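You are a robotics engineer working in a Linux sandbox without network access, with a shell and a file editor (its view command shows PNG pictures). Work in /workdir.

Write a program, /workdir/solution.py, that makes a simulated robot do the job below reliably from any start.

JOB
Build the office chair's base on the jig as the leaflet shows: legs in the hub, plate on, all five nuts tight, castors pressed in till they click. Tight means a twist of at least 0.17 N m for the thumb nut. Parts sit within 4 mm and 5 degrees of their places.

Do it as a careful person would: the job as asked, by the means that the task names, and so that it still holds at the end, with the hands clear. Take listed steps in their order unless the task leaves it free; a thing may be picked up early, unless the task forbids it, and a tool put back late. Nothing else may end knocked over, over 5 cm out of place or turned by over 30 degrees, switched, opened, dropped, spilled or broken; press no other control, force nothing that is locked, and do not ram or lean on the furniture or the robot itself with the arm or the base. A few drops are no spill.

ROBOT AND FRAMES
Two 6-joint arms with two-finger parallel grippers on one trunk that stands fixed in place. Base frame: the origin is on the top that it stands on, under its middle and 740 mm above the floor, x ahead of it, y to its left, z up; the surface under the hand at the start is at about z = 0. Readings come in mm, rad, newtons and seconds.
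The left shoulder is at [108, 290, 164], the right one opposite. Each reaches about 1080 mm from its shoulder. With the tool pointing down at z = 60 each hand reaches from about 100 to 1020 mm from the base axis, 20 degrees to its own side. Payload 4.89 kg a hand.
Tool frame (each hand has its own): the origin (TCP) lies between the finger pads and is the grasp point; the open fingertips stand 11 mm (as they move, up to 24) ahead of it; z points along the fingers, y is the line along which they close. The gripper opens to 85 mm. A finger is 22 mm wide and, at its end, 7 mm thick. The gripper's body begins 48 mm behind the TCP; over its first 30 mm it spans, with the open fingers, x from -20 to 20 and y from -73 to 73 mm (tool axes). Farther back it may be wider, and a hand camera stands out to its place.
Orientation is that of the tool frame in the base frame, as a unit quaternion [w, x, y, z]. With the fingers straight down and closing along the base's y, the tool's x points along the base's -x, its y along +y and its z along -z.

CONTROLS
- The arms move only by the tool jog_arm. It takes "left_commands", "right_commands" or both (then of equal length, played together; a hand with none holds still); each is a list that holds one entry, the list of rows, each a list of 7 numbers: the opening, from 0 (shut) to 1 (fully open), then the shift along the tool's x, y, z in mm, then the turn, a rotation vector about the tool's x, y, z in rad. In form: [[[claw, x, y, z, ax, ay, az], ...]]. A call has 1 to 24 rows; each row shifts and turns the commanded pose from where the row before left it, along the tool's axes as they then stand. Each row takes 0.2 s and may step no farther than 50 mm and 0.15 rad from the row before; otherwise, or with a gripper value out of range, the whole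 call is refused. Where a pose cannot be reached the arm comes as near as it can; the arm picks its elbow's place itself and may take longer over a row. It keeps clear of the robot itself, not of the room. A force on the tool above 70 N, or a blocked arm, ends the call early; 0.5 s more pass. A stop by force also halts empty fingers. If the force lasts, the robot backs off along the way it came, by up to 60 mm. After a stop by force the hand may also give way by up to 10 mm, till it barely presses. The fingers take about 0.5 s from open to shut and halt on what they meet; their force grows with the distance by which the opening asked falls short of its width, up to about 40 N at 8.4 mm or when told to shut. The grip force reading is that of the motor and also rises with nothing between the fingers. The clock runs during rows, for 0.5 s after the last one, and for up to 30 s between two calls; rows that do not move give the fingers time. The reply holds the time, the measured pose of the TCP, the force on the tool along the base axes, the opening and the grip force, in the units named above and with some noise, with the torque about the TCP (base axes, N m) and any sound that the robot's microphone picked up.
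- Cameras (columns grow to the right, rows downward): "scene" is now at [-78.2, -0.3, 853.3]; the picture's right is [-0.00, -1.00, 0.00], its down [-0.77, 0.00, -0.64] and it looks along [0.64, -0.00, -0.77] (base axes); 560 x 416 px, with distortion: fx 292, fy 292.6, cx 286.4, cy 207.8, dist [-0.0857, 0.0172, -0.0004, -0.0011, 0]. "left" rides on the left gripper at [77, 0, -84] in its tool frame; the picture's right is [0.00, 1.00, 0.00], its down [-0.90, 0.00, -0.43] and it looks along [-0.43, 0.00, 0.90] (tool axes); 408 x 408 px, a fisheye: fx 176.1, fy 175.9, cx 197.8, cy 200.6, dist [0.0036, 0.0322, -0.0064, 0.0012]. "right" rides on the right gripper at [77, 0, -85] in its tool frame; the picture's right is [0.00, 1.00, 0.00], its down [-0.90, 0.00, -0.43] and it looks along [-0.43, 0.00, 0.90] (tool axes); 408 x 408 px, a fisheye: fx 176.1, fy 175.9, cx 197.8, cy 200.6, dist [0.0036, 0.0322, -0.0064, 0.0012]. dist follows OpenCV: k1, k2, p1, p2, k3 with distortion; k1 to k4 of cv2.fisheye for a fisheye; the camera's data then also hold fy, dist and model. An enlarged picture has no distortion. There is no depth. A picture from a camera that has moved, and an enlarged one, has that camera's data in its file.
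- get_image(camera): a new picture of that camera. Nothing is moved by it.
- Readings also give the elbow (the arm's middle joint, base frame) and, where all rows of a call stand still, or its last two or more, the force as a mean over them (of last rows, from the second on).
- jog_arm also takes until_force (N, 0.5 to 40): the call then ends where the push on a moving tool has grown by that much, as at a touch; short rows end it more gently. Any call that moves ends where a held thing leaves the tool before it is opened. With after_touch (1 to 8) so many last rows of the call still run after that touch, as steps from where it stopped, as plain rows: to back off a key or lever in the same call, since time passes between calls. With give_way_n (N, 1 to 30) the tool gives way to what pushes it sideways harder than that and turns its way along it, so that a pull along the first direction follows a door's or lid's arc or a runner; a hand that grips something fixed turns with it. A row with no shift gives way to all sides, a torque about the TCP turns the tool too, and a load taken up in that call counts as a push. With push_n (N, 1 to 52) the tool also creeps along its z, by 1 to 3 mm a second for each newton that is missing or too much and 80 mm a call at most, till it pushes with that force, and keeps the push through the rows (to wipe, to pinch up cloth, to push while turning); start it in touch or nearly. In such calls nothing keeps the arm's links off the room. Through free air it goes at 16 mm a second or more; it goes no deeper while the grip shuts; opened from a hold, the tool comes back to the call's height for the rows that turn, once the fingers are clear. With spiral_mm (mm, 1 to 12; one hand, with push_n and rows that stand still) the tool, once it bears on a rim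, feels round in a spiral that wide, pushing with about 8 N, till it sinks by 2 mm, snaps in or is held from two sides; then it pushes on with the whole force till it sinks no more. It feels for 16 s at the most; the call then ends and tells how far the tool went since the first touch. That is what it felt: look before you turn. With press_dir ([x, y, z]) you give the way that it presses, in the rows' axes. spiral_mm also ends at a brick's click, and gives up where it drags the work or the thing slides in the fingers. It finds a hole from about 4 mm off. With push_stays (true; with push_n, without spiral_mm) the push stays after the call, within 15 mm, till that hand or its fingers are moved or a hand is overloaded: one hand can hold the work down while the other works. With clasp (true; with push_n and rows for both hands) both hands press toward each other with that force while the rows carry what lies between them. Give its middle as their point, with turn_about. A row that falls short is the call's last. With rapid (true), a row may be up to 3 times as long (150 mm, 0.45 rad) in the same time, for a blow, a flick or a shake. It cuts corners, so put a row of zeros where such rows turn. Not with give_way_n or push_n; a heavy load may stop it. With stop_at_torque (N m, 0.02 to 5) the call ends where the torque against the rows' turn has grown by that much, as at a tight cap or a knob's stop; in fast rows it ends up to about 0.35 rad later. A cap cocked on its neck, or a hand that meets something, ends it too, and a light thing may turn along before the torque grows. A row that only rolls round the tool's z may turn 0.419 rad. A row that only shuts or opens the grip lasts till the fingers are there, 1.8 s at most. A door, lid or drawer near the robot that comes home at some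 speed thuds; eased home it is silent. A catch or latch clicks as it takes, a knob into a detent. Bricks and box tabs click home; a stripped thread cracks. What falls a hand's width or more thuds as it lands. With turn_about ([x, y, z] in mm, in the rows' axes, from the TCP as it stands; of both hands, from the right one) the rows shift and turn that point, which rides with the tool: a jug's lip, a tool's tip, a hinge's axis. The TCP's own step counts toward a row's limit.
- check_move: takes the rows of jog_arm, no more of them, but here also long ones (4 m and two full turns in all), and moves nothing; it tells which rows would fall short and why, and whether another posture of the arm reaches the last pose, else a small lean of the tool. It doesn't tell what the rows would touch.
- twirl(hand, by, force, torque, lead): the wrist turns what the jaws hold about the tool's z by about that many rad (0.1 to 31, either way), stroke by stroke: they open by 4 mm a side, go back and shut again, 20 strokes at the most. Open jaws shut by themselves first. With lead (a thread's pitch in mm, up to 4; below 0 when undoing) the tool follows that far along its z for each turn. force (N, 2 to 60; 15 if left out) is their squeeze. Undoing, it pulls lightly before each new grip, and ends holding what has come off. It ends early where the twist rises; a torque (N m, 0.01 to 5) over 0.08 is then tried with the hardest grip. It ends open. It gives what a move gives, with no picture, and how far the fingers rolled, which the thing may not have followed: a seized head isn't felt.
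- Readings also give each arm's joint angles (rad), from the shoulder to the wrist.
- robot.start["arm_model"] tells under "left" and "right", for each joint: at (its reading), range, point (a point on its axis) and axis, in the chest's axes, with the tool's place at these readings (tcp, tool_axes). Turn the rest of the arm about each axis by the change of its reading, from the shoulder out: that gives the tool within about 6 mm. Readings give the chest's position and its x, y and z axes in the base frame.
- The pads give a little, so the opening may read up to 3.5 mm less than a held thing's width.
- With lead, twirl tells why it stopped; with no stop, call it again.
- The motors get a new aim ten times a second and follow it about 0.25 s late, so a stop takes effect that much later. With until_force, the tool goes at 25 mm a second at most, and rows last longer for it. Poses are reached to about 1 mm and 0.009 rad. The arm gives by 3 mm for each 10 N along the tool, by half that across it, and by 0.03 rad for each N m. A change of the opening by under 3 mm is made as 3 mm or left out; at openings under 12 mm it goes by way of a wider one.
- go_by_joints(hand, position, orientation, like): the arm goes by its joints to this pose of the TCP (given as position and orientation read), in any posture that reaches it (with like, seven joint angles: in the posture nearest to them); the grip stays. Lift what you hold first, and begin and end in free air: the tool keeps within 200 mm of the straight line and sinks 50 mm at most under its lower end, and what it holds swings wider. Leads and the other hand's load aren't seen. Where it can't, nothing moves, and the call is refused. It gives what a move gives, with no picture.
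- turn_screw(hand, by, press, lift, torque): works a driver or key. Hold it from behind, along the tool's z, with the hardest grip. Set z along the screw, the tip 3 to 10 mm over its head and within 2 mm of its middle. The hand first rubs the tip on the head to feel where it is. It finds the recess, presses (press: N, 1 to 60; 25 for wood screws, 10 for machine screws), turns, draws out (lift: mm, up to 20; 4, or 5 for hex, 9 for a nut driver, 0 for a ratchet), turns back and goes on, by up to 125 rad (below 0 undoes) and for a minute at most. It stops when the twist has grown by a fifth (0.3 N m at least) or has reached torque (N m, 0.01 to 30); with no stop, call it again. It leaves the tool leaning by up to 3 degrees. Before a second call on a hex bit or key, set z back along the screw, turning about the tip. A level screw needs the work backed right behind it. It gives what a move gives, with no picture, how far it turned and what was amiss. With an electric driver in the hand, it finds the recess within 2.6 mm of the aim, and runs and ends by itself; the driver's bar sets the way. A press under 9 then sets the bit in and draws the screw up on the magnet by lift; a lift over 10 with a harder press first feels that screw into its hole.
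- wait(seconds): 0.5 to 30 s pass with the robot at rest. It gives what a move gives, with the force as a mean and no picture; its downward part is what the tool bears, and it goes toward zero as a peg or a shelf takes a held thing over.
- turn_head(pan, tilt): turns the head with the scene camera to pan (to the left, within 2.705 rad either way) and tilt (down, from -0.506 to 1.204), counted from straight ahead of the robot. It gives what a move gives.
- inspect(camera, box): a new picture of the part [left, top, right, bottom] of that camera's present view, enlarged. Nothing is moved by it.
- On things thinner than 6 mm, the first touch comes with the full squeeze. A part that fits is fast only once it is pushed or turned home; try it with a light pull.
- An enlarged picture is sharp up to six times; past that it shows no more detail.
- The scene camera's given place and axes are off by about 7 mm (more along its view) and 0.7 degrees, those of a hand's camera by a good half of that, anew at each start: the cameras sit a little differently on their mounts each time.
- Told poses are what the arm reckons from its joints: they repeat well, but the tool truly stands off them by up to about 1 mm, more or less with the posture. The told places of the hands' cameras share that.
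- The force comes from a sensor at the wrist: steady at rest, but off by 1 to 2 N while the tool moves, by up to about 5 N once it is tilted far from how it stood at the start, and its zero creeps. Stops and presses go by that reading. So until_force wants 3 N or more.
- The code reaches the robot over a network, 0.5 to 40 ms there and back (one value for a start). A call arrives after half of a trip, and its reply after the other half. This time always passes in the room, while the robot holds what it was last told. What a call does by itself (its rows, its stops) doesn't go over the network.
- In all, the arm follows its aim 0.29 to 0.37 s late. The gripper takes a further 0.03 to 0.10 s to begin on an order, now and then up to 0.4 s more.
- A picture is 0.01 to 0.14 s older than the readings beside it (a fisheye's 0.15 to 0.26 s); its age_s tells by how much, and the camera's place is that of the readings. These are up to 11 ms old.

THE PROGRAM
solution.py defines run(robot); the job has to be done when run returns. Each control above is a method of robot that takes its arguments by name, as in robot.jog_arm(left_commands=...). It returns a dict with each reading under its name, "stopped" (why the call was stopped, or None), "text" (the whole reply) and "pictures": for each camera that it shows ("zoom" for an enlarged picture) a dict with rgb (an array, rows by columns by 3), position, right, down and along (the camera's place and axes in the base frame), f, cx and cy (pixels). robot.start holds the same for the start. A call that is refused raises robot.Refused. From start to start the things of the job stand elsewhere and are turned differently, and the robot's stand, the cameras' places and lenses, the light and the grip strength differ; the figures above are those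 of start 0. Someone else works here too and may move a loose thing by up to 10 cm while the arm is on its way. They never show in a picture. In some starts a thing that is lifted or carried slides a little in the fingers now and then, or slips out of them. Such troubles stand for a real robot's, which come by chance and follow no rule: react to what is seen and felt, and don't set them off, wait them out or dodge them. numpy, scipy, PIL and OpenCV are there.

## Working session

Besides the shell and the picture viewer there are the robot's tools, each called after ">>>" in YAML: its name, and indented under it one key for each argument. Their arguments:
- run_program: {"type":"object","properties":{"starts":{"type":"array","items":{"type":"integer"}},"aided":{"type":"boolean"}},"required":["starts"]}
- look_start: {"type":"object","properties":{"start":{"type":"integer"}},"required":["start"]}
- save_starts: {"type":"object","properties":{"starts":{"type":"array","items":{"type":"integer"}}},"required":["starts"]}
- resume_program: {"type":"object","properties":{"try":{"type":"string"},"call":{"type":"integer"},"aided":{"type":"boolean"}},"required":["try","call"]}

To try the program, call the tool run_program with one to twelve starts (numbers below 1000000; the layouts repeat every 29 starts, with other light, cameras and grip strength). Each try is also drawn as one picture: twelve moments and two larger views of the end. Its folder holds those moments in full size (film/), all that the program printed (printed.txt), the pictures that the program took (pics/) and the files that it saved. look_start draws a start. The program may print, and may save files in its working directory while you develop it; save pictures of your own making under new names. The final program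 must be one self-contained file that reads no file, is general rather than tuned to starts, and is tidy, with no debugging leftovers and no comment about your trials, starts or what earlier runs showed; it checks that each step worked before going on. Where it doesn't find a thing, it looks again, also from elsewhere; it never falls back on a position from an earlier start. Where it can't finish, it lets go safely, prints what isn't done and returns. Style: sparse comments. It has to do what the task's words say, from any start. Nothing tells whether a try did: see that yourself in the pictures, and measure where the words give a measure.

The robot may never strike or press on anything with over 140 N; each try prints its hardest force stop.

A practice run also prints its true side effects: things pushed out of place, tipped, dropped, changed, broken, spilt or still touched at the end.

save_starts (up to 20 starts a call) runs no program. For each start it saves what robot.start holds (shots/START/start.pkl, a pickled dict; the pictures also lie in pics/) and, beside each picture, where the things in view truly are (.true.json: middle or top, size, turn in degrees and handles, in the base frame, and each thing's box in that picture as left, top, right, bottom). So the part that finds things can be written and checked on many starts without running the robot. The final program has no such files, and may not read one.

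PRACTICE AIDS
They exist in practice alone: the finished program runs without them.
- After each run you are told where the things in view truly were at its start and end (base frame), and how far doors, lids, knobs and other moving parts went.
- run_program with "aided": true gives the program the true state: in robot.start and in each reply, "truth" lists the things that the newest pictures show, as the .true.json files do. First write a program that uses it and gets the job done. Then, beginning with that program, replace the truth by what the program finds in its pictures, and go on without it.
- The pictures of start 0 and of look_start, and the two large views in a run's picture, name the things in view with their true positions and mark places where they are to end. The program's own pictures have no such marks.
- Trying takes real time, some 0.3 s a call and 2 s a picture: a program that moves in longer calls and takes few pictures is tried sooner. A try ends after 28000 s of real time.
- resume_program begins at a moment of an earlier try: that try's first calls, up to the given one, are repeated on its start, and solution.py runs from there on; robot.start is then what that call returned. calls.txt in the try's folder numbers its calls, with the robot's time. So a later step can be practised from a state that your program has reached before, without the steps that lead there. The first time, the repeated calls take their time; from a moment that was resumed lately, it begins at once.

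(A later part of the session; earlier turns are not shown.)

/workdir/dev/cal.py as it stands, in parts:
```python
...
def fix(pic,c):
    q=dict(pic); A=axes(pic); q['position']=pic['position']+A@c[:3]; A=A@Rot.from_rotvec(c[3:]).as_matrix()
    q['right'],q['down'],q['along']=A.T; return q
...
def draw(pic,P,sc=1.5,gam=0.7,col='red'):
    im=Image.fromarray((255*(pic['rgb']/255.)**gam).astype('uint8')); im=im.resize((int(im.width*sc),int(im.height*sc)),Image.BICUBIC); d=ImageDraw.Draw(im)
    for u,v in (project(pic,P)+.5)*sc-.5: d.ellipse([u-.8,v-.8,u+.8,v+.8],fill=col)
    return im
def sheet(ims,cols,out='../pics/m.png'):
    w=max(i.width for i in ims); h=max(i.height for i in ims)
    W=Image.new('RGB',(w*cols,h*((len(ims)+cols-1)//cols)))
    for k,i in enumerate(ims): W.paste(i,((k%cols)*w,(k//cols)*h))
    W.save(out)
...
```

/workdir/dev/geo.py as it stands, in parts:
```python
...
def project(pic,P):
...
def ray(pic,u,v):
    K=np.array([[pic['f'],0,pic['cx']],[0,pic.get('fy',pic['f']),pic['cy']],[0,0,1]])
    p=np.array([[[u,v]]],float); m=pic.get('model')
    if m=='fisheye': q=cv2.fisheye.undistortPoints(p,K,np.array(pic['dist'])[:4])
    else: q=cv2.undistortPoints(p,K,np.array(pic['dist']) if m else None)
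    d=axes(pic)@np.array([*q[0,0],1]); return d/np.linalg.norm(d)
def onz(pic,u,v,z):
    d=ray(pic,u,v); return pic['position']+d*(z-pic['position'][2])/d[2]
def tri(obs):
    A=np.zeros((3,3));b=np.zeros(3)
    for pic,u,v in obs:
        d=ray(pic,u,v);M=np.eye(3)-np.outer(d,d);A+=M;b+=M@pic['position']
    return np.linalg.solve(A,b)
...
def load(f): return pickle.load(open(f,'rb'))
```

View /workdir/pics/m1.png

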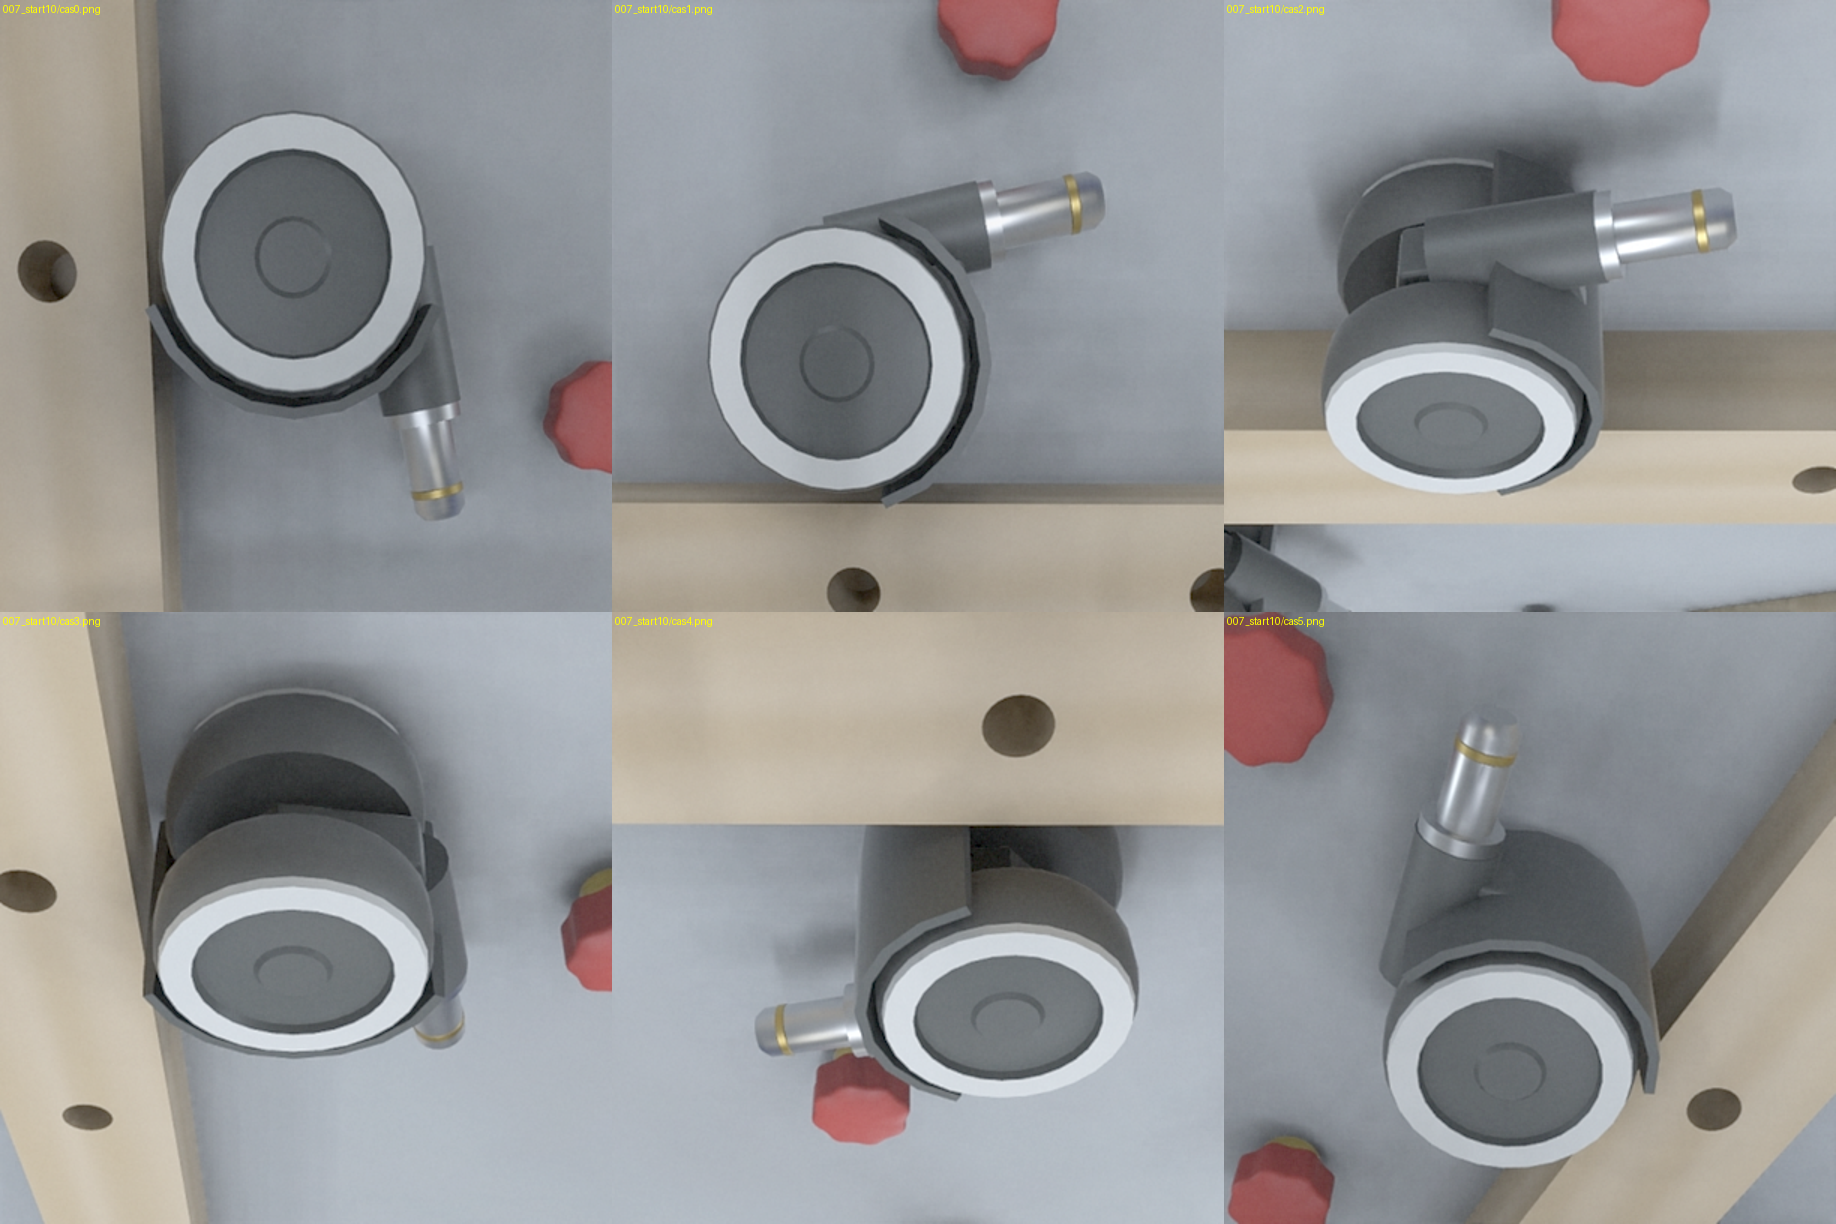

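View /workdir/pics/m.png

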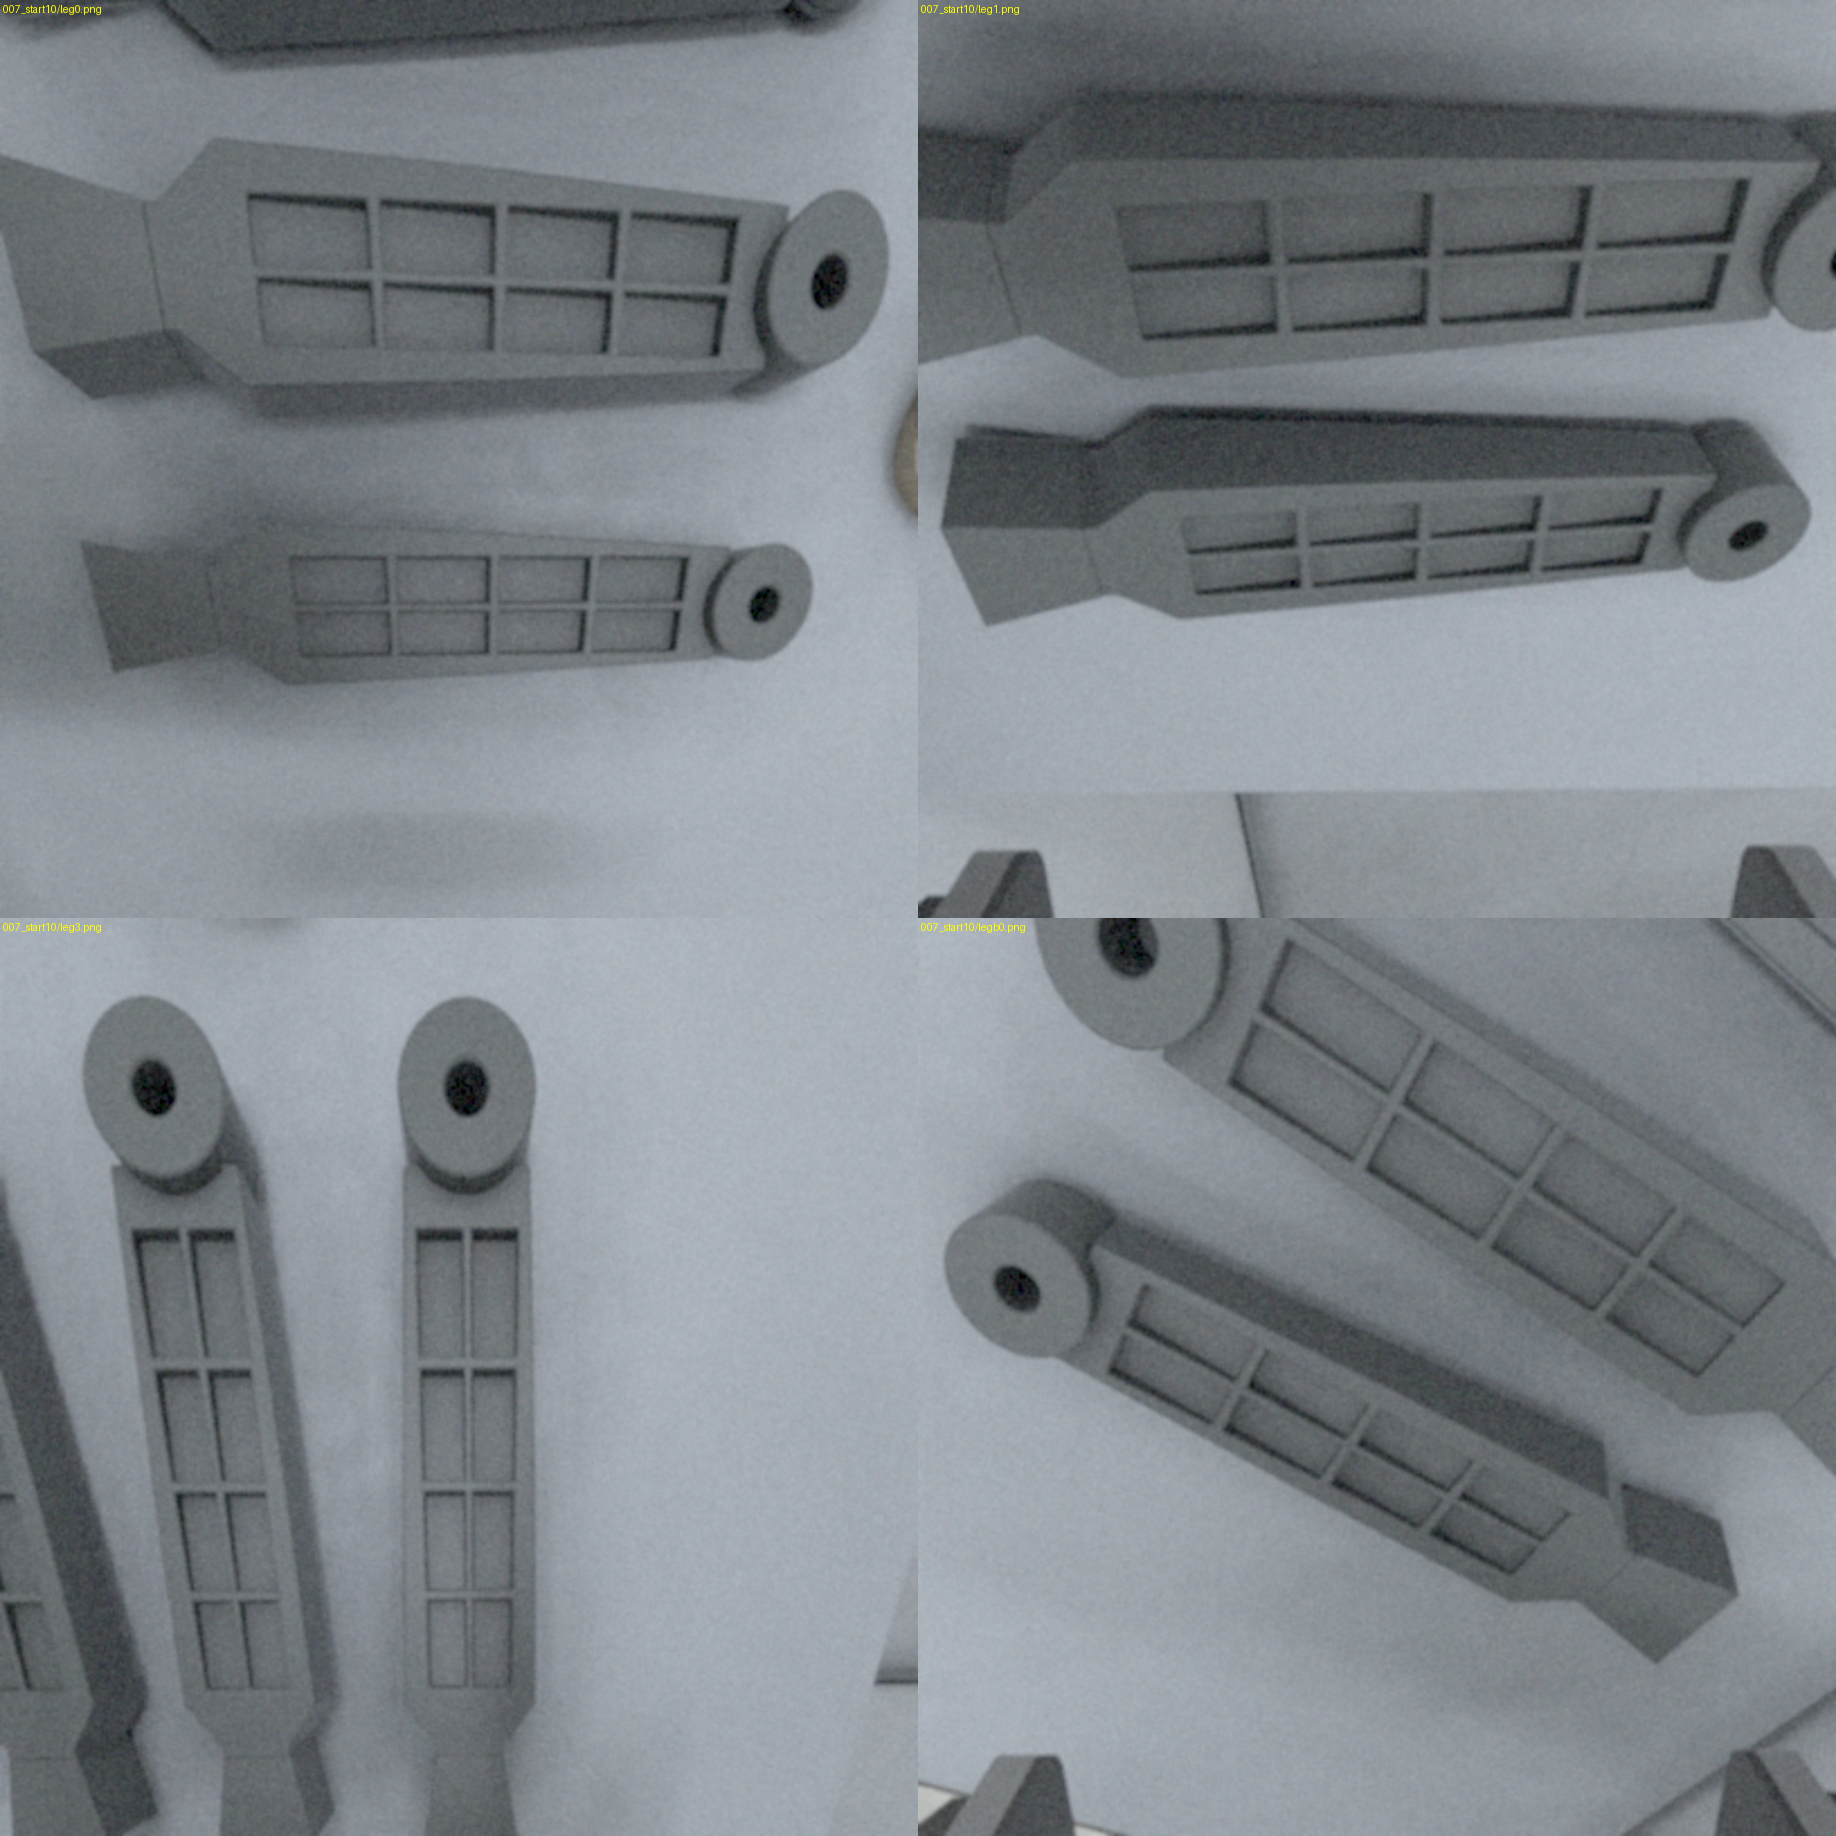

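```bash
cd /workdir/dev; python3 -c "
from cal import *
np.set_printoptions(precision=1,suppress=True,linewidth=170)
r='../runs/007_start10/'
cR=np.load('cal10R.npy');cL=np.load('cal10L.npy')
L=lambda n,c:fix(load(r+n+'.pkl'),c)
a,b,c,d=[L(n,cR) for n in('leg0','leg1','leg3','legb0')]
def T(name,k,W,*obs):
    o=[(p,(u%W+.5)/k-.5,(v%W+.5)/k-.5) for p,u,v in obs]; P=tri(o)
    print(name,P,np.round([np.linalg.norm(project(p,P)-[u,v]) for p,u,v in o],1)); return P
t=lambda n,*o:T(n,2.25,918,*o)
t('dove top -x',(a,82,541),(b,942,526));t('dove top +x',(a,115,671),(b,988,625))
t('neck -x',(a,208,567),(b,1085,527),(c,437,1756));t('neck +x',(a,220,650),(b,1103,594),(c,505,1756))
t('shoulder+x',(a,290,684),(b,1183,619),(c,536,1700));t('shoulder-x',(b,1150,491),(c,403,1700))
t('end -x',(a,728,548),(b,1713,475),(c,404,1166));t('end +x',(b,1688,568),(c,529,1166))
t('hole',(a,764,604),(b,1747,535),(c,467,1088))
t('rib a-x',(a,291,557),(b,1182,518),(c,428,1688));t('rib a+x',(a,301,657),(b,1198,594),(c,513,1688))
t('rib b-x',(a,687,556),(b,1661,488),(c,416,1230));t('rib b+x',(a,678,650),(b,1645,563),(c,518,1230))
for u in ((393,608,1302,545,470,1595),(492,607,1420,536,469,1489),(589,606,1537,529,468,1366)): t('cross',(a,*u[:2]),(b,*u[2:4]),(c,*u[4:]))
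def onx(p,u,v,x):
    dd=ray(p,(u%918+.5)/2.25-.5,(v%918+.5)/2.25-.5); return p['position']+dd*(x-p['position'][0])/dd[0]
print('dove bot',onx(b,955,438,771.5),'neck bot',onx(b,1090,447,777),'sh bot',onx(b,1148,415,766),'end bot',onx(b,1690,430,774))
print('castor')
c0,c1,c2,c3,c4,c5=[L(f'cas{i}',cL) for i in range(6)]
t=lambda n,*o:T(n,1.5,612,*o)
t('wheel',(c0,293,257),(c1,837,364),(c2,1451,426),(c3,293,971),(c4,1008,1017),(c5,1510,1071))
t('ring',(c0,438,490),(c1,1072,203),(c2,1698,221),(c4,785,1030))
t('collar',(c0,421,407),(c1,984,225),(c2,1595,237))
t('hood a',(c0,146,312),(c1,887,506),(c3,144,996),(c4,971,912),(c5,1657,1093))
t('hood b',(c0,438,311),(c1,884,217),(c2,1490,327),(c3,442,995),(c4,958,1101))
t('striphole',(c0,47,271),(c1,853,593),(c3,27,891),(c4,1018,725),(c5,1714,1108))
b0,b1=L('blk0',cL),L('blk1',cL)
t=lambda n,*o:T(n,1.15,469,*o)
t('blk1',(b0,207,212),(b1,680,234));t('blk2',(b0,277,241),(b1,754,262));t('blk3',(b0,253,322),(b1,731,297));t('blk4',(b0,183,296),(b1,658,272))
s0,s1=L('strip0',cL),L('strip1',cL)
t('s1',(s0,1173,129),(s1,1506,271));t('s2',(s0,1173,206),(s1,1567,271));t('s3',(s0,1173,272),(s1,1628,271));t('s5',(s0,1172,382),(s1,1750,271))
t('sc',(s0,1191,99),(s1,1479,258));t('sc',(s0,1157,99),(s1,1494,283));t('sc',(s0,1184,400),(s1,1777,258))
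t('screw',(b0,61,398),(b1,730,457))
print(onz(b0,242/1.15,0,12),onz(b0,290/1.15,205/1.15,12),onz(b0,303/1.15,265/1.15,12),onz(b0,50/1.15,468/1.15,12))
p0,p1=L('pla0',cL),L('pla1',cL)
t('ph',(p0,247,614),(p1,757,600));t('ph',(p0,127,653),(p1,584,643));t('ph',(p0,307,714),(p1,838,704));t('ph',(p0,127,767),(p1,606,749));t('ph',(p0,231,800),(p1,738,774))
t('pc',(p0,209,714),(p1,706,724))
"

```

```text
dove top -x [ 770.4 -467.9   45.7] [0.  0.1]
dove top +x [ 807.  -468.    45.9] [0.1 0. ]
neck -x [ 777.2 -435.    39.1] [0.8 0.7 1.1]
neck +x [ 802.3 -435.8   39. ] [1.1 0.4 1.1]
shoulder+x [ 813.4 -414.5   38.4] [1.2 0.5 0.9]
shoulder-x [ 765.6 -414.6   38.8] [1.1 0.8]
end -x [ 773.5 -266.9   25.9] [0.3 0.2 0.5]
end +x [ 808.1 -266.1   25.5] [0.9 1.4]
hole [ 790.7 -254.2   31. ] [0.8 0.3 0.8]
rib a-x [ 774.9 -408.9   38.8] [0.9 0.3 1. ]
rib a+x [ 805.  -409.8   36.9] [1.1 0.7 1.3]
rib b-x [ 776.  -280.9   28. ] [0.6 0.1 0.7]
rib b+x [ 804.9 -279.5   26.5] [0.9 0.6 2. ]
cross [ 790.1 -378.3   33. ] [0.7 0.4 0.5]
cross [ 790.2 -345.5   29.9] [0.8 0.4 0.6]
cross [ 790.4 -312.2   27.6] [0.7 0.7 0.4]
dove bot [ 771.5 -475.5    7.3] neck bot [ 777.  -439.4    4.8] sh bot [ 766.  -420.6    5.6] end bot [ 774.  -268.6    5.1]
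castor
wheel [548.7 429.4  48.2] [1.1 1.  1.3 0.9 1.5 1.7]
ring [594.5 460.   25.4] [0.7 1.3 1.9 0.4]
collar [576.6 456.   25.5] [0.8 2.2 3.3]
hood a [557.3 402.3  47.4] [1.6 1.8 1.8 5.5 3.3]
hood b [557.5 456.1  47. ] [2.2 4.7 2.5 0.8 3. ]
striphole [548.9 379.6  28.7] [0.4 0.4 1.2 1.3 1.1]
blk1 [715.1 245.1   8.4] [9.4 7.8]
blk2 [735.4 280.4  60.8] [35.9 32.1]
blk3 [747.1 267.   72.9] [5.7 5.1]
blk4 [727.  238.1  42. ] [35.  29.2]
s1 [467.5 380.3  27.2] [0.2 0.1]
s2 [548.7 380.2  28.2] [0.3 0.2]
s3 [628.9 380.2  29.2] [0. 0.]
s5 [789.9 378.5  29.1] [0.1 0.2]
sc [440.8 400.8  28.2] [0.8 0.6]
sc [442.3 361.7  29.1] [1.8 1.2]
sc [819.8 397.3  28.3] [0.7 0.9]
screw [757.9 200.4 126.8] [5.7 3.7]
[624.  263.4  12. ] [706.7 287.6  12. ] [736.6 295.8  12. ] [864.4 137.4  12. ]
ph [771.6 617.5   2.6] [0.4 0.6]
ph [791.7 552.8   1.9] [0.1 0.1]
ph [827.  655.8   3.3] [0.1 0.1]
ph [859.  551.4   2.4] [0.2 0.2]
ph [881.3 615.1   2.5] [0.2 0.2]
pc [823.5 598.2  16.1] [1.3 1.8]
```

```bash
mkdir -p /workdir/dev/src; cd /workdir/dev; cat > src/a_geometry.py <<'E'
"""Builds the office chair's base on the jig: legs, clamp plate, thumb nuts, castors.

Lengths are in mm and poses are 4 x 4 matrices in the robot's base frame. Parts are found by fitting
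edge models to the pictures, and every grasp and path is checked against a model of the bench.
"""
import itertools
from dataclasses import dataclass, field

import cv2
import numpy as np
from scipy.optimize import least_squares
from scipy.spatial import ConvexHull
from scipy.spatial.transform import Rotation


class Trouble(Exception):
    """A step did not work."""


# ---------------------------------------------------------------- geometry

def shift(x=0.0, y=0.0, z=0.0):
    pose = np.eye(4)
    pose[:3, 3] = x, y, z
    return pose


def turn(axis, degrees):
    i, j = {"x": (1, 2), "y": (2, 0), "z": (0, 1)}[axis]
    c, s = np.cos(np.radians(degrees)), np.sin(np.radians(degrees))
    pose = np.eye(4)
    pose[i, i], pose[i, j], pose[j, i], pose[j, j] = c, -s, s, c
    return pose


def frame(position, rotation):
    pose = shift(*position)
    pose[:3, :3] = rotation
    return pose


def twist(vector):
    return frame(vector[:3], Rotation.from_rotvec(vector[3:]).as_matrix())


def untwist(pose):
    return np.r_[pose[:3, 3], Rotation.from_matrix(pose[:3, :3]).as_rotvec()]


def carry(pose, points):
    """Points (n, 3) moved by a pose, or by each of a stack of poses."""
    points = np.asarray(points, float)
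    moved = points @ np.swapaxes(pose[..., :3, :3], -1, -2)
    return moved + (pose[..., :3, 3] if points.ndim == 1 else pose[..., None, :3, 3])


def unit(vector):
    vector = np.asarray(vector, float)
    return vector / np.maximum(np.linalg.norm(vector, axis=-1, keepdims=True), 1e-9)


def heading(pose):
    return np.degrees(np.arctan2(pose[1, 0], pose[0, 0]))


def lean(pose):
    return np.degrees(np.arccos(np.clip(pose[..., 2, 2], -1, 1)))


def apart(a, b):
    """Distance and angle in degrees between two poses."""
    step = untwist(inv(a) @ b)
    return np.linalg.norm(step[:3]), np.degrees(np.linalg.norm(step[3:]))


inv = np.linalg.inv
norm = np.linalg.norm
DOWN = turn("y", 180)
E
cat > src/b_shapes.py <<'E'


# ---------------------------------------------------------------- shapes

def box(x, y, z):
    return np.array(list(itertools.product(x, y, z)), float)


def circle(centre, axis, radius, angles):
    """Points on a circle about a coordinate axis, with their outward directions."""
    k = "xyz".index(axis)
    outward = np.zeros((len(angles), 3))
    outward[:, (k + 1) % 3], outward[:, (k + 2) % 3] = np.cos(np.radians(angles)), np.sin(np.radians(angles))
    return np.asarray(centre, float) + radius * outward, outward


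def drum(centre, axis, radius, ends, sides=16):
    along = np.eye(3)["xyz".index(axis)]
    rim = circle(centre, axis, radius, np.arange(sides) * 360 / sides)[0]
    return np.vstack([rim + end * along for end in ends])


class Shape:
    """Convex solids for hiding and clearance, and the edges that show in a picture."""

    def __init__(self, spacing=4.0):
        self.spacing = spacing
        self.solids, self.corners, self.tubes = [], [], []
        self.edges = np.zeros((0, 9))

    def solid(self, points):
        hull = ConvexHull(points)
        self.solids.append(np.unique(hull.equations.round(5), axis=0))
        self.corners.append(hull.points[hull.vertices])
        every = np.vstack(self.corners)
        self.low, self.high = every.min(0), every.max(0)
        self.centre = (self.low + self.high) / 2
        self.radius = norm(every - self.centre, axis=1).max()
        return self

    def _samples(self, a, b):
        count = max(1, round(norm(b - a) / self.spacing))
        points = a + (b - a) * ((np.arange(count) + 0.5) / count)[:, None]
        return np.c_[points, np.tile(unit(b - a), (count, 1)), np.zeros((count, 3))]

    def line(self, *points):
        points = np.array(points, float)
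        self.edges = np.vstack([self.edges] + [self._samples(a, b) for a, b in zip(points, points[1:])])

    def ring(self, centre, axis, radius, span=(0, 360), bright=0):
        """bright is 1 where the outside is known to be the lighter side, -1 for the inside."""
        turns = (span[1] - span[0]) / 360
        count = round(turns * max(12, 2 * np.pi * radius / self.spacing))
        points, outward = circle(centre, axis, radius, span[0] + 360 * turns * (np.arange(count) + 0.5) / count)
        tangents = np.cross(np.eye(3)["xyz".index(axis)], outward)
        self.edges = np.vstack([self.edges, np.c_[points, tangents, bright * outward]])

    def tube(self, a, b, radius):
        self.tubes.append((self._samples(np.array(a, float), np.array(b, float)), radius))

    def hides(self, points, eye, skin=0.5):
        rays = eye - points
        hidden = np.zeros(len(points), bool)
        for planes in self.solids:
            height = points @ planes[:, :3].T + planes[:, 3] + skin
            rate = rays @ planes[:, :3].T + 1e-9
            crossing = -height / rate
            enter = np.where(rate < 0, crossing, 0).max(1).clip(0)
            hidden |= enter < np.where(rate > 0, crossing, 1).min(1).clip(None, 1)
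        return hidden

    def outline(self, eye):
        """Rows of point, tangent and lighter side for the edges seen from eye, in the shape's frame."""
        rows = [self.edges]
        for samples, radius in self.tubes:
            sight = eye - samples[0, :3]
            sight -= samples[0, 3:6] * (sight @ samples[0, 3:6])
            cosine = min(radius / max(norm(sight), 1e-6), 1.0)
            for side in (-1, 1):
                offset = cosine * unit(sight) + side * np.sqrt(1 - cosine ** 2) * np.cross(samples[0, 3:6], unit(sight))
                rows.append(samples + np.r_[radius * offset, np.zeros(6)])
        rows = np.vstack(rows)
        return rows[~self.hides(rows[:, :3], eye)]

    def distance(self, points):
        """A lower bound of the distance to the surface, below zero inside."""
        return np.min([(points @ planes[:, :3].T + planes[:, 3]).max(-1) for planes in self.solids], axis=0)
E
cat > shapes_fit.py <<'E'
exec(open('src/a_geometry.py').read()); exec(open('src/b_shapes.py').read())
from cal import *
from cal import rz
np.set_printoptions(precision=2,suppress=True,linewidth=190)
def cgray(pic): return cv2.GaussianBlur(np.sqrt(pic['rgb'].astype('float32')/255),(0,0),0.8)
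def cmatch(pic,P,T,N,w):
    uv=project(pic,P); t=unit(project(pic,P+0.1*T)-uv); n=np.c_[-t[:,1],t[:,0]]
    pol=np.sign(((project(pic,P+0.1*N)-uv)*n).sum(1))
    s=np.arange(-w-1,w+1.01,0.25); g=cgray(pic); prof=0
    for o in(-2,-1,0,1,2):
        q=(uv[:,None]+s[None,:,None]*n[:,None]+o*t[:,None]).astype('float32')
        prof=prof+cv2.remap(g,q[...,0],q[...,1],cv2.INTER_CUBIC,borderMode=cv2.BORDER_REPLICATE)/5
    dd=prof[:,8:]-prof[:,:-8]; d=norm(dd,axis=2)/1.73*(dd.sum(2)*pol[:,None]>=0); s=s[4:-4]
    pk=np.zeros_like(d); pk[:,1:-1]=d[:,1:-1]*(d[:,1:-1]>=d[:,2:])*(d[:,1:-1]>d[:,:-2])
    k=np.argmax(np.sqrt(pk)*np.exp(-1.0*(s/w)**2),1); i=np.arange(len(k)); k=np.clip(k,1,len(s)-2)
    den=d[i,k-1]-2*d[i,k]+d[i,k+1]; off=s[k]+0.25*np.clip(0.5*(d[i,k-1]-d[i,k+1])/np.minimum(den,-1e-6),-1,1)
    H,W=g.shape[:2]; ok=(uv[:,0]>4)&(uv[:,0]<W-4)&(uv[:,1]>4)&(uv[:,1]<H-4)
    return uv+off[:,None]*n,n,np.clip(pk[i,k]/0.03,0,1)*ok*(pk[i,k]>0.008)
class Fixed(Shape):
    def _samples(self,a,b):
        count=8
        points = a + (b - a) * ((np.arange(count) + 0.5) / count)[:, None]
        return np.c_[points, np.tile(unit(b - a), (count, 1)), np.zeros((count, 3))]
    def ring(self, centre, axis, radius, span=(0, 360), bright=0):
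        turns = (span[1] - span[0]) / 360; count=round(36*turns)+2
        points, outward = circle(centre, axis, radius, span[0] + 360 * turns * (np.arange(count) + 0.5) / count)
        tangents = np.cross(np.eye(3)["xyz".index(axis)], outward)
        self.edges = np.vstack([self.edges, np.c_[points, tangents, bright * outward]])
def rows(sh,eye):
    h=sh.hides; sh.hides=lambda p,e:np.zeros(len(p),bool); r=sh.outline(eye); sh.hides=h; return r
def shapefit(make,par,groups,fixed=(),ws=(8,5,3,2,2),sig=2.0,cols=3,sc=1.5):
    # groups: list of [T0,[pics]]
    names=[k for k in par if k not in fixed]; p0=np.array([par[k] for k in names],float)
    items=[(g,pic) for g,(T,ps) in enumerate(groups) for pic in ps]
    z=np.r_[p0,np.zeros(6*len(groups)),np.zeros(2*len(items))]
    def state(z):
        sh=make(**{**par,**dict(zip(names,z))}); out=[]
        for j,(g,pic) in enumerate(items):
            T=groups[g][0]@twist(z[len(names)+6*g:][:6]); o=z[len(names)+6*len(groups)+2*j:][:2]
            T=shift(*(o[0]*pic['right']+o[1]*pic['down']))@T
            eye=carry(inv(T),pic['position']); out.append((T,eye,rows(sh,eye)))
        return sh,out
    for it,w in enumerate(ws):
        sh,st=state(z); M=[]
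        for (g,pic),(T,eye,r) in zip(items,st):
            q,n,wt=cmatch(pic,carry(T,r[:,:3]),r[:,3:6]@T[:3,:3].T,r[:,6:]@T[:3,:3].T,w); M.append((q,n,wt*~sh.hides(r[:,:3],eye)))
        def f(z):
            sh,st=state(z)
            return np.concatenate([wt*((project(pic,carry(T,r[:,:3]))-q)*n).sum(1) for (g,pic),(T,eye,r),(q,n,wt) in zip(items,st,M)]+[(z[:len(names)]-p0)/(sig if it else .2),z[len(names)+6*len(groups):]/0.3])
        o=least_squares(f,z,loss='cauchy',f_scale=w/4,x_scale='jac',max_nfev=8); z=o.x
    print({k:round(float(v),2) for k,v in zip(names,z)},'med',np.median(np.abs(o.fun[o.fun!=0])))
    sh,st=state(z); ims=[]
    for g in range(len(groups)):
        T=groups[g][0]@twist(z[len(names)+6*g:][:6]); print('pose',T[:3,3],Rotation.from_matrix(T[:3,:3]).as_euler('ZYX',degrees=True),'box centre',carry(T,sh.centre),sh.high-sh.low)
    print('offsets',z[len(names)+6*len(groups):])
    for (g,pic),(T,eye,r) in zip(items,st): ims.append(draw(pic,carry(T,sh.outline(eye)[:,:3]),sc,0.6))
    sheet(ims,cols); return ims
r='../runs/007_start10/'
cR=np.load('cal10R.npy');cL=np.load('cal10L.npy')
L=lambda n,c:fix(load(r+n+'.pkl'),c)
E
cat > f1.py <<'E'
exec(open('shapes_fit.py').read())
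def leg(x0,w0,x1,w1,x2,w2,z2,x3,w3,z3,xs,zs,rs,rh,zb0,zb1,zb2,zb3,ra,rb,wa,wb,rw):
    s=Fixed()
    st=[(x0,w0,0,zb0),(x1,w1,0,zb1),(x2,w2,z2,zb2),(x3,w3,z3,zb3)]
    for a,b in zip(st,st[1:]): s.solid(np.vstack([box([x],[-w,w],[t,u]) for x,w,t,u in(a,b)]))
    s.solid(drum((xs,0,0),'z',rs,(-4,zs)))
    for k in(-1,1):
        s.line(*[(x,k*w,t) for x,w,t,u in st]); s.line(*[(x,k*w,u) for x,w,t,u in st]); s.line((x0,k*w0,0),(x0,k*w0,zb0))
        top=lambda x:z2+(z3-z2)*(x-x2)/(x3-x2)
        s.line((ra,k*wa,top(ra)),(rb,k*wb,top(rb)))
        for i in range(4):
            xa=ra+(rb-ra+rw)*i/4; xb=ra+(rb-ra+rw)*(i+1)/4-rw
            s.line((xa,k*rw/2,top(xa)),(xb,k*rw/2,top(xb)))
            for x in(xa,xb): s.line((x,k*2,top(x)),(x,k*13,top(x)))
    s.line((x0,-w0,0),(x0,w0,0)); s.ring((xs,0,zs),'z',rs); s.ring((xs,0,zs),'z',rh,bright=1); s.tube((xs,0,0),(xs,0,zs),rs)
    return s
par=dict(x0=38.8,w0=18.4,x1=72,w1=12.6,x2=92.7,w2=24,z2=2.4,x3=240.7,w3=17,z3=15.5,xs=252,zs=22.5,rs=18,rh=6,zb0=-39,zb1=-39,zb2=-32,zb3=-5,ra=98,rb=228,wa=15,wb=14.4,rw=2.5)
T=shift(790,-468,45.8)@turn('z',90)@turn('y',10.2)@shift(-38.8)
shapefit(leg,par,[[T,[L(n,cR) for n in('leg0','leg1','leg2','leg3')]],[shift(-80)@T,[L(n,cR) for n in('leg0','leg1','leg3')]],[shift(-320)@T,[L('legb0',cR)]]],fixed=('x0',),ws=(6,4,3,2,2),cols=4,sc=1.15)
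E
time python3 f1.py
```

```text
{'w0': 18.46, 'x1': 75.55, 'w1': 12.08, 'x2': 93.21, 'w2': 25.36, 'z2': -0.02, 'x3': 240.76, 'w3': 18.72, 'z3': 12.66, 'xs': 253.17, 'zs': 21.79, 'rs': 17.89, 'rh': 5.4, 'zb0': -38.82, 'zb1': -38.41, 'zb2': -34.33, 'zb3': -9.14, 'ra': 95.55, 'rb': 229.17, 'wa': 15.71, 'wb': 15.59, 'rw': 0.0} med 0.21303399853778873
pose [ 789.01 -506.9    51.69] [89.6   9.86 -0.3 ] box centre [ 790.1  -355.73   16.76] [232.26  50.72  60.61]
pose [ 708.49 -506.42   52.07] [89.51  9.9  -0.42] box centre [ 709.83 -355.27   17.04] [232.26  50.72  60.61]
pose [ 468.43 -507.95   52.43] [89.38  9.52  0.44] box centre [ 470.01 -356.57   18.41] [232.26  50.72  60.61]
offsets [ 0.25 -0.03 -0.19  0.94 -0.63  0.66  0.38  0.01  0.32 -0.5  -0.06  0.37 -0.01  0.02 -0.    0.  ]
real	0m8.756s
user	0m12.382s
sys	0m0.108s
```

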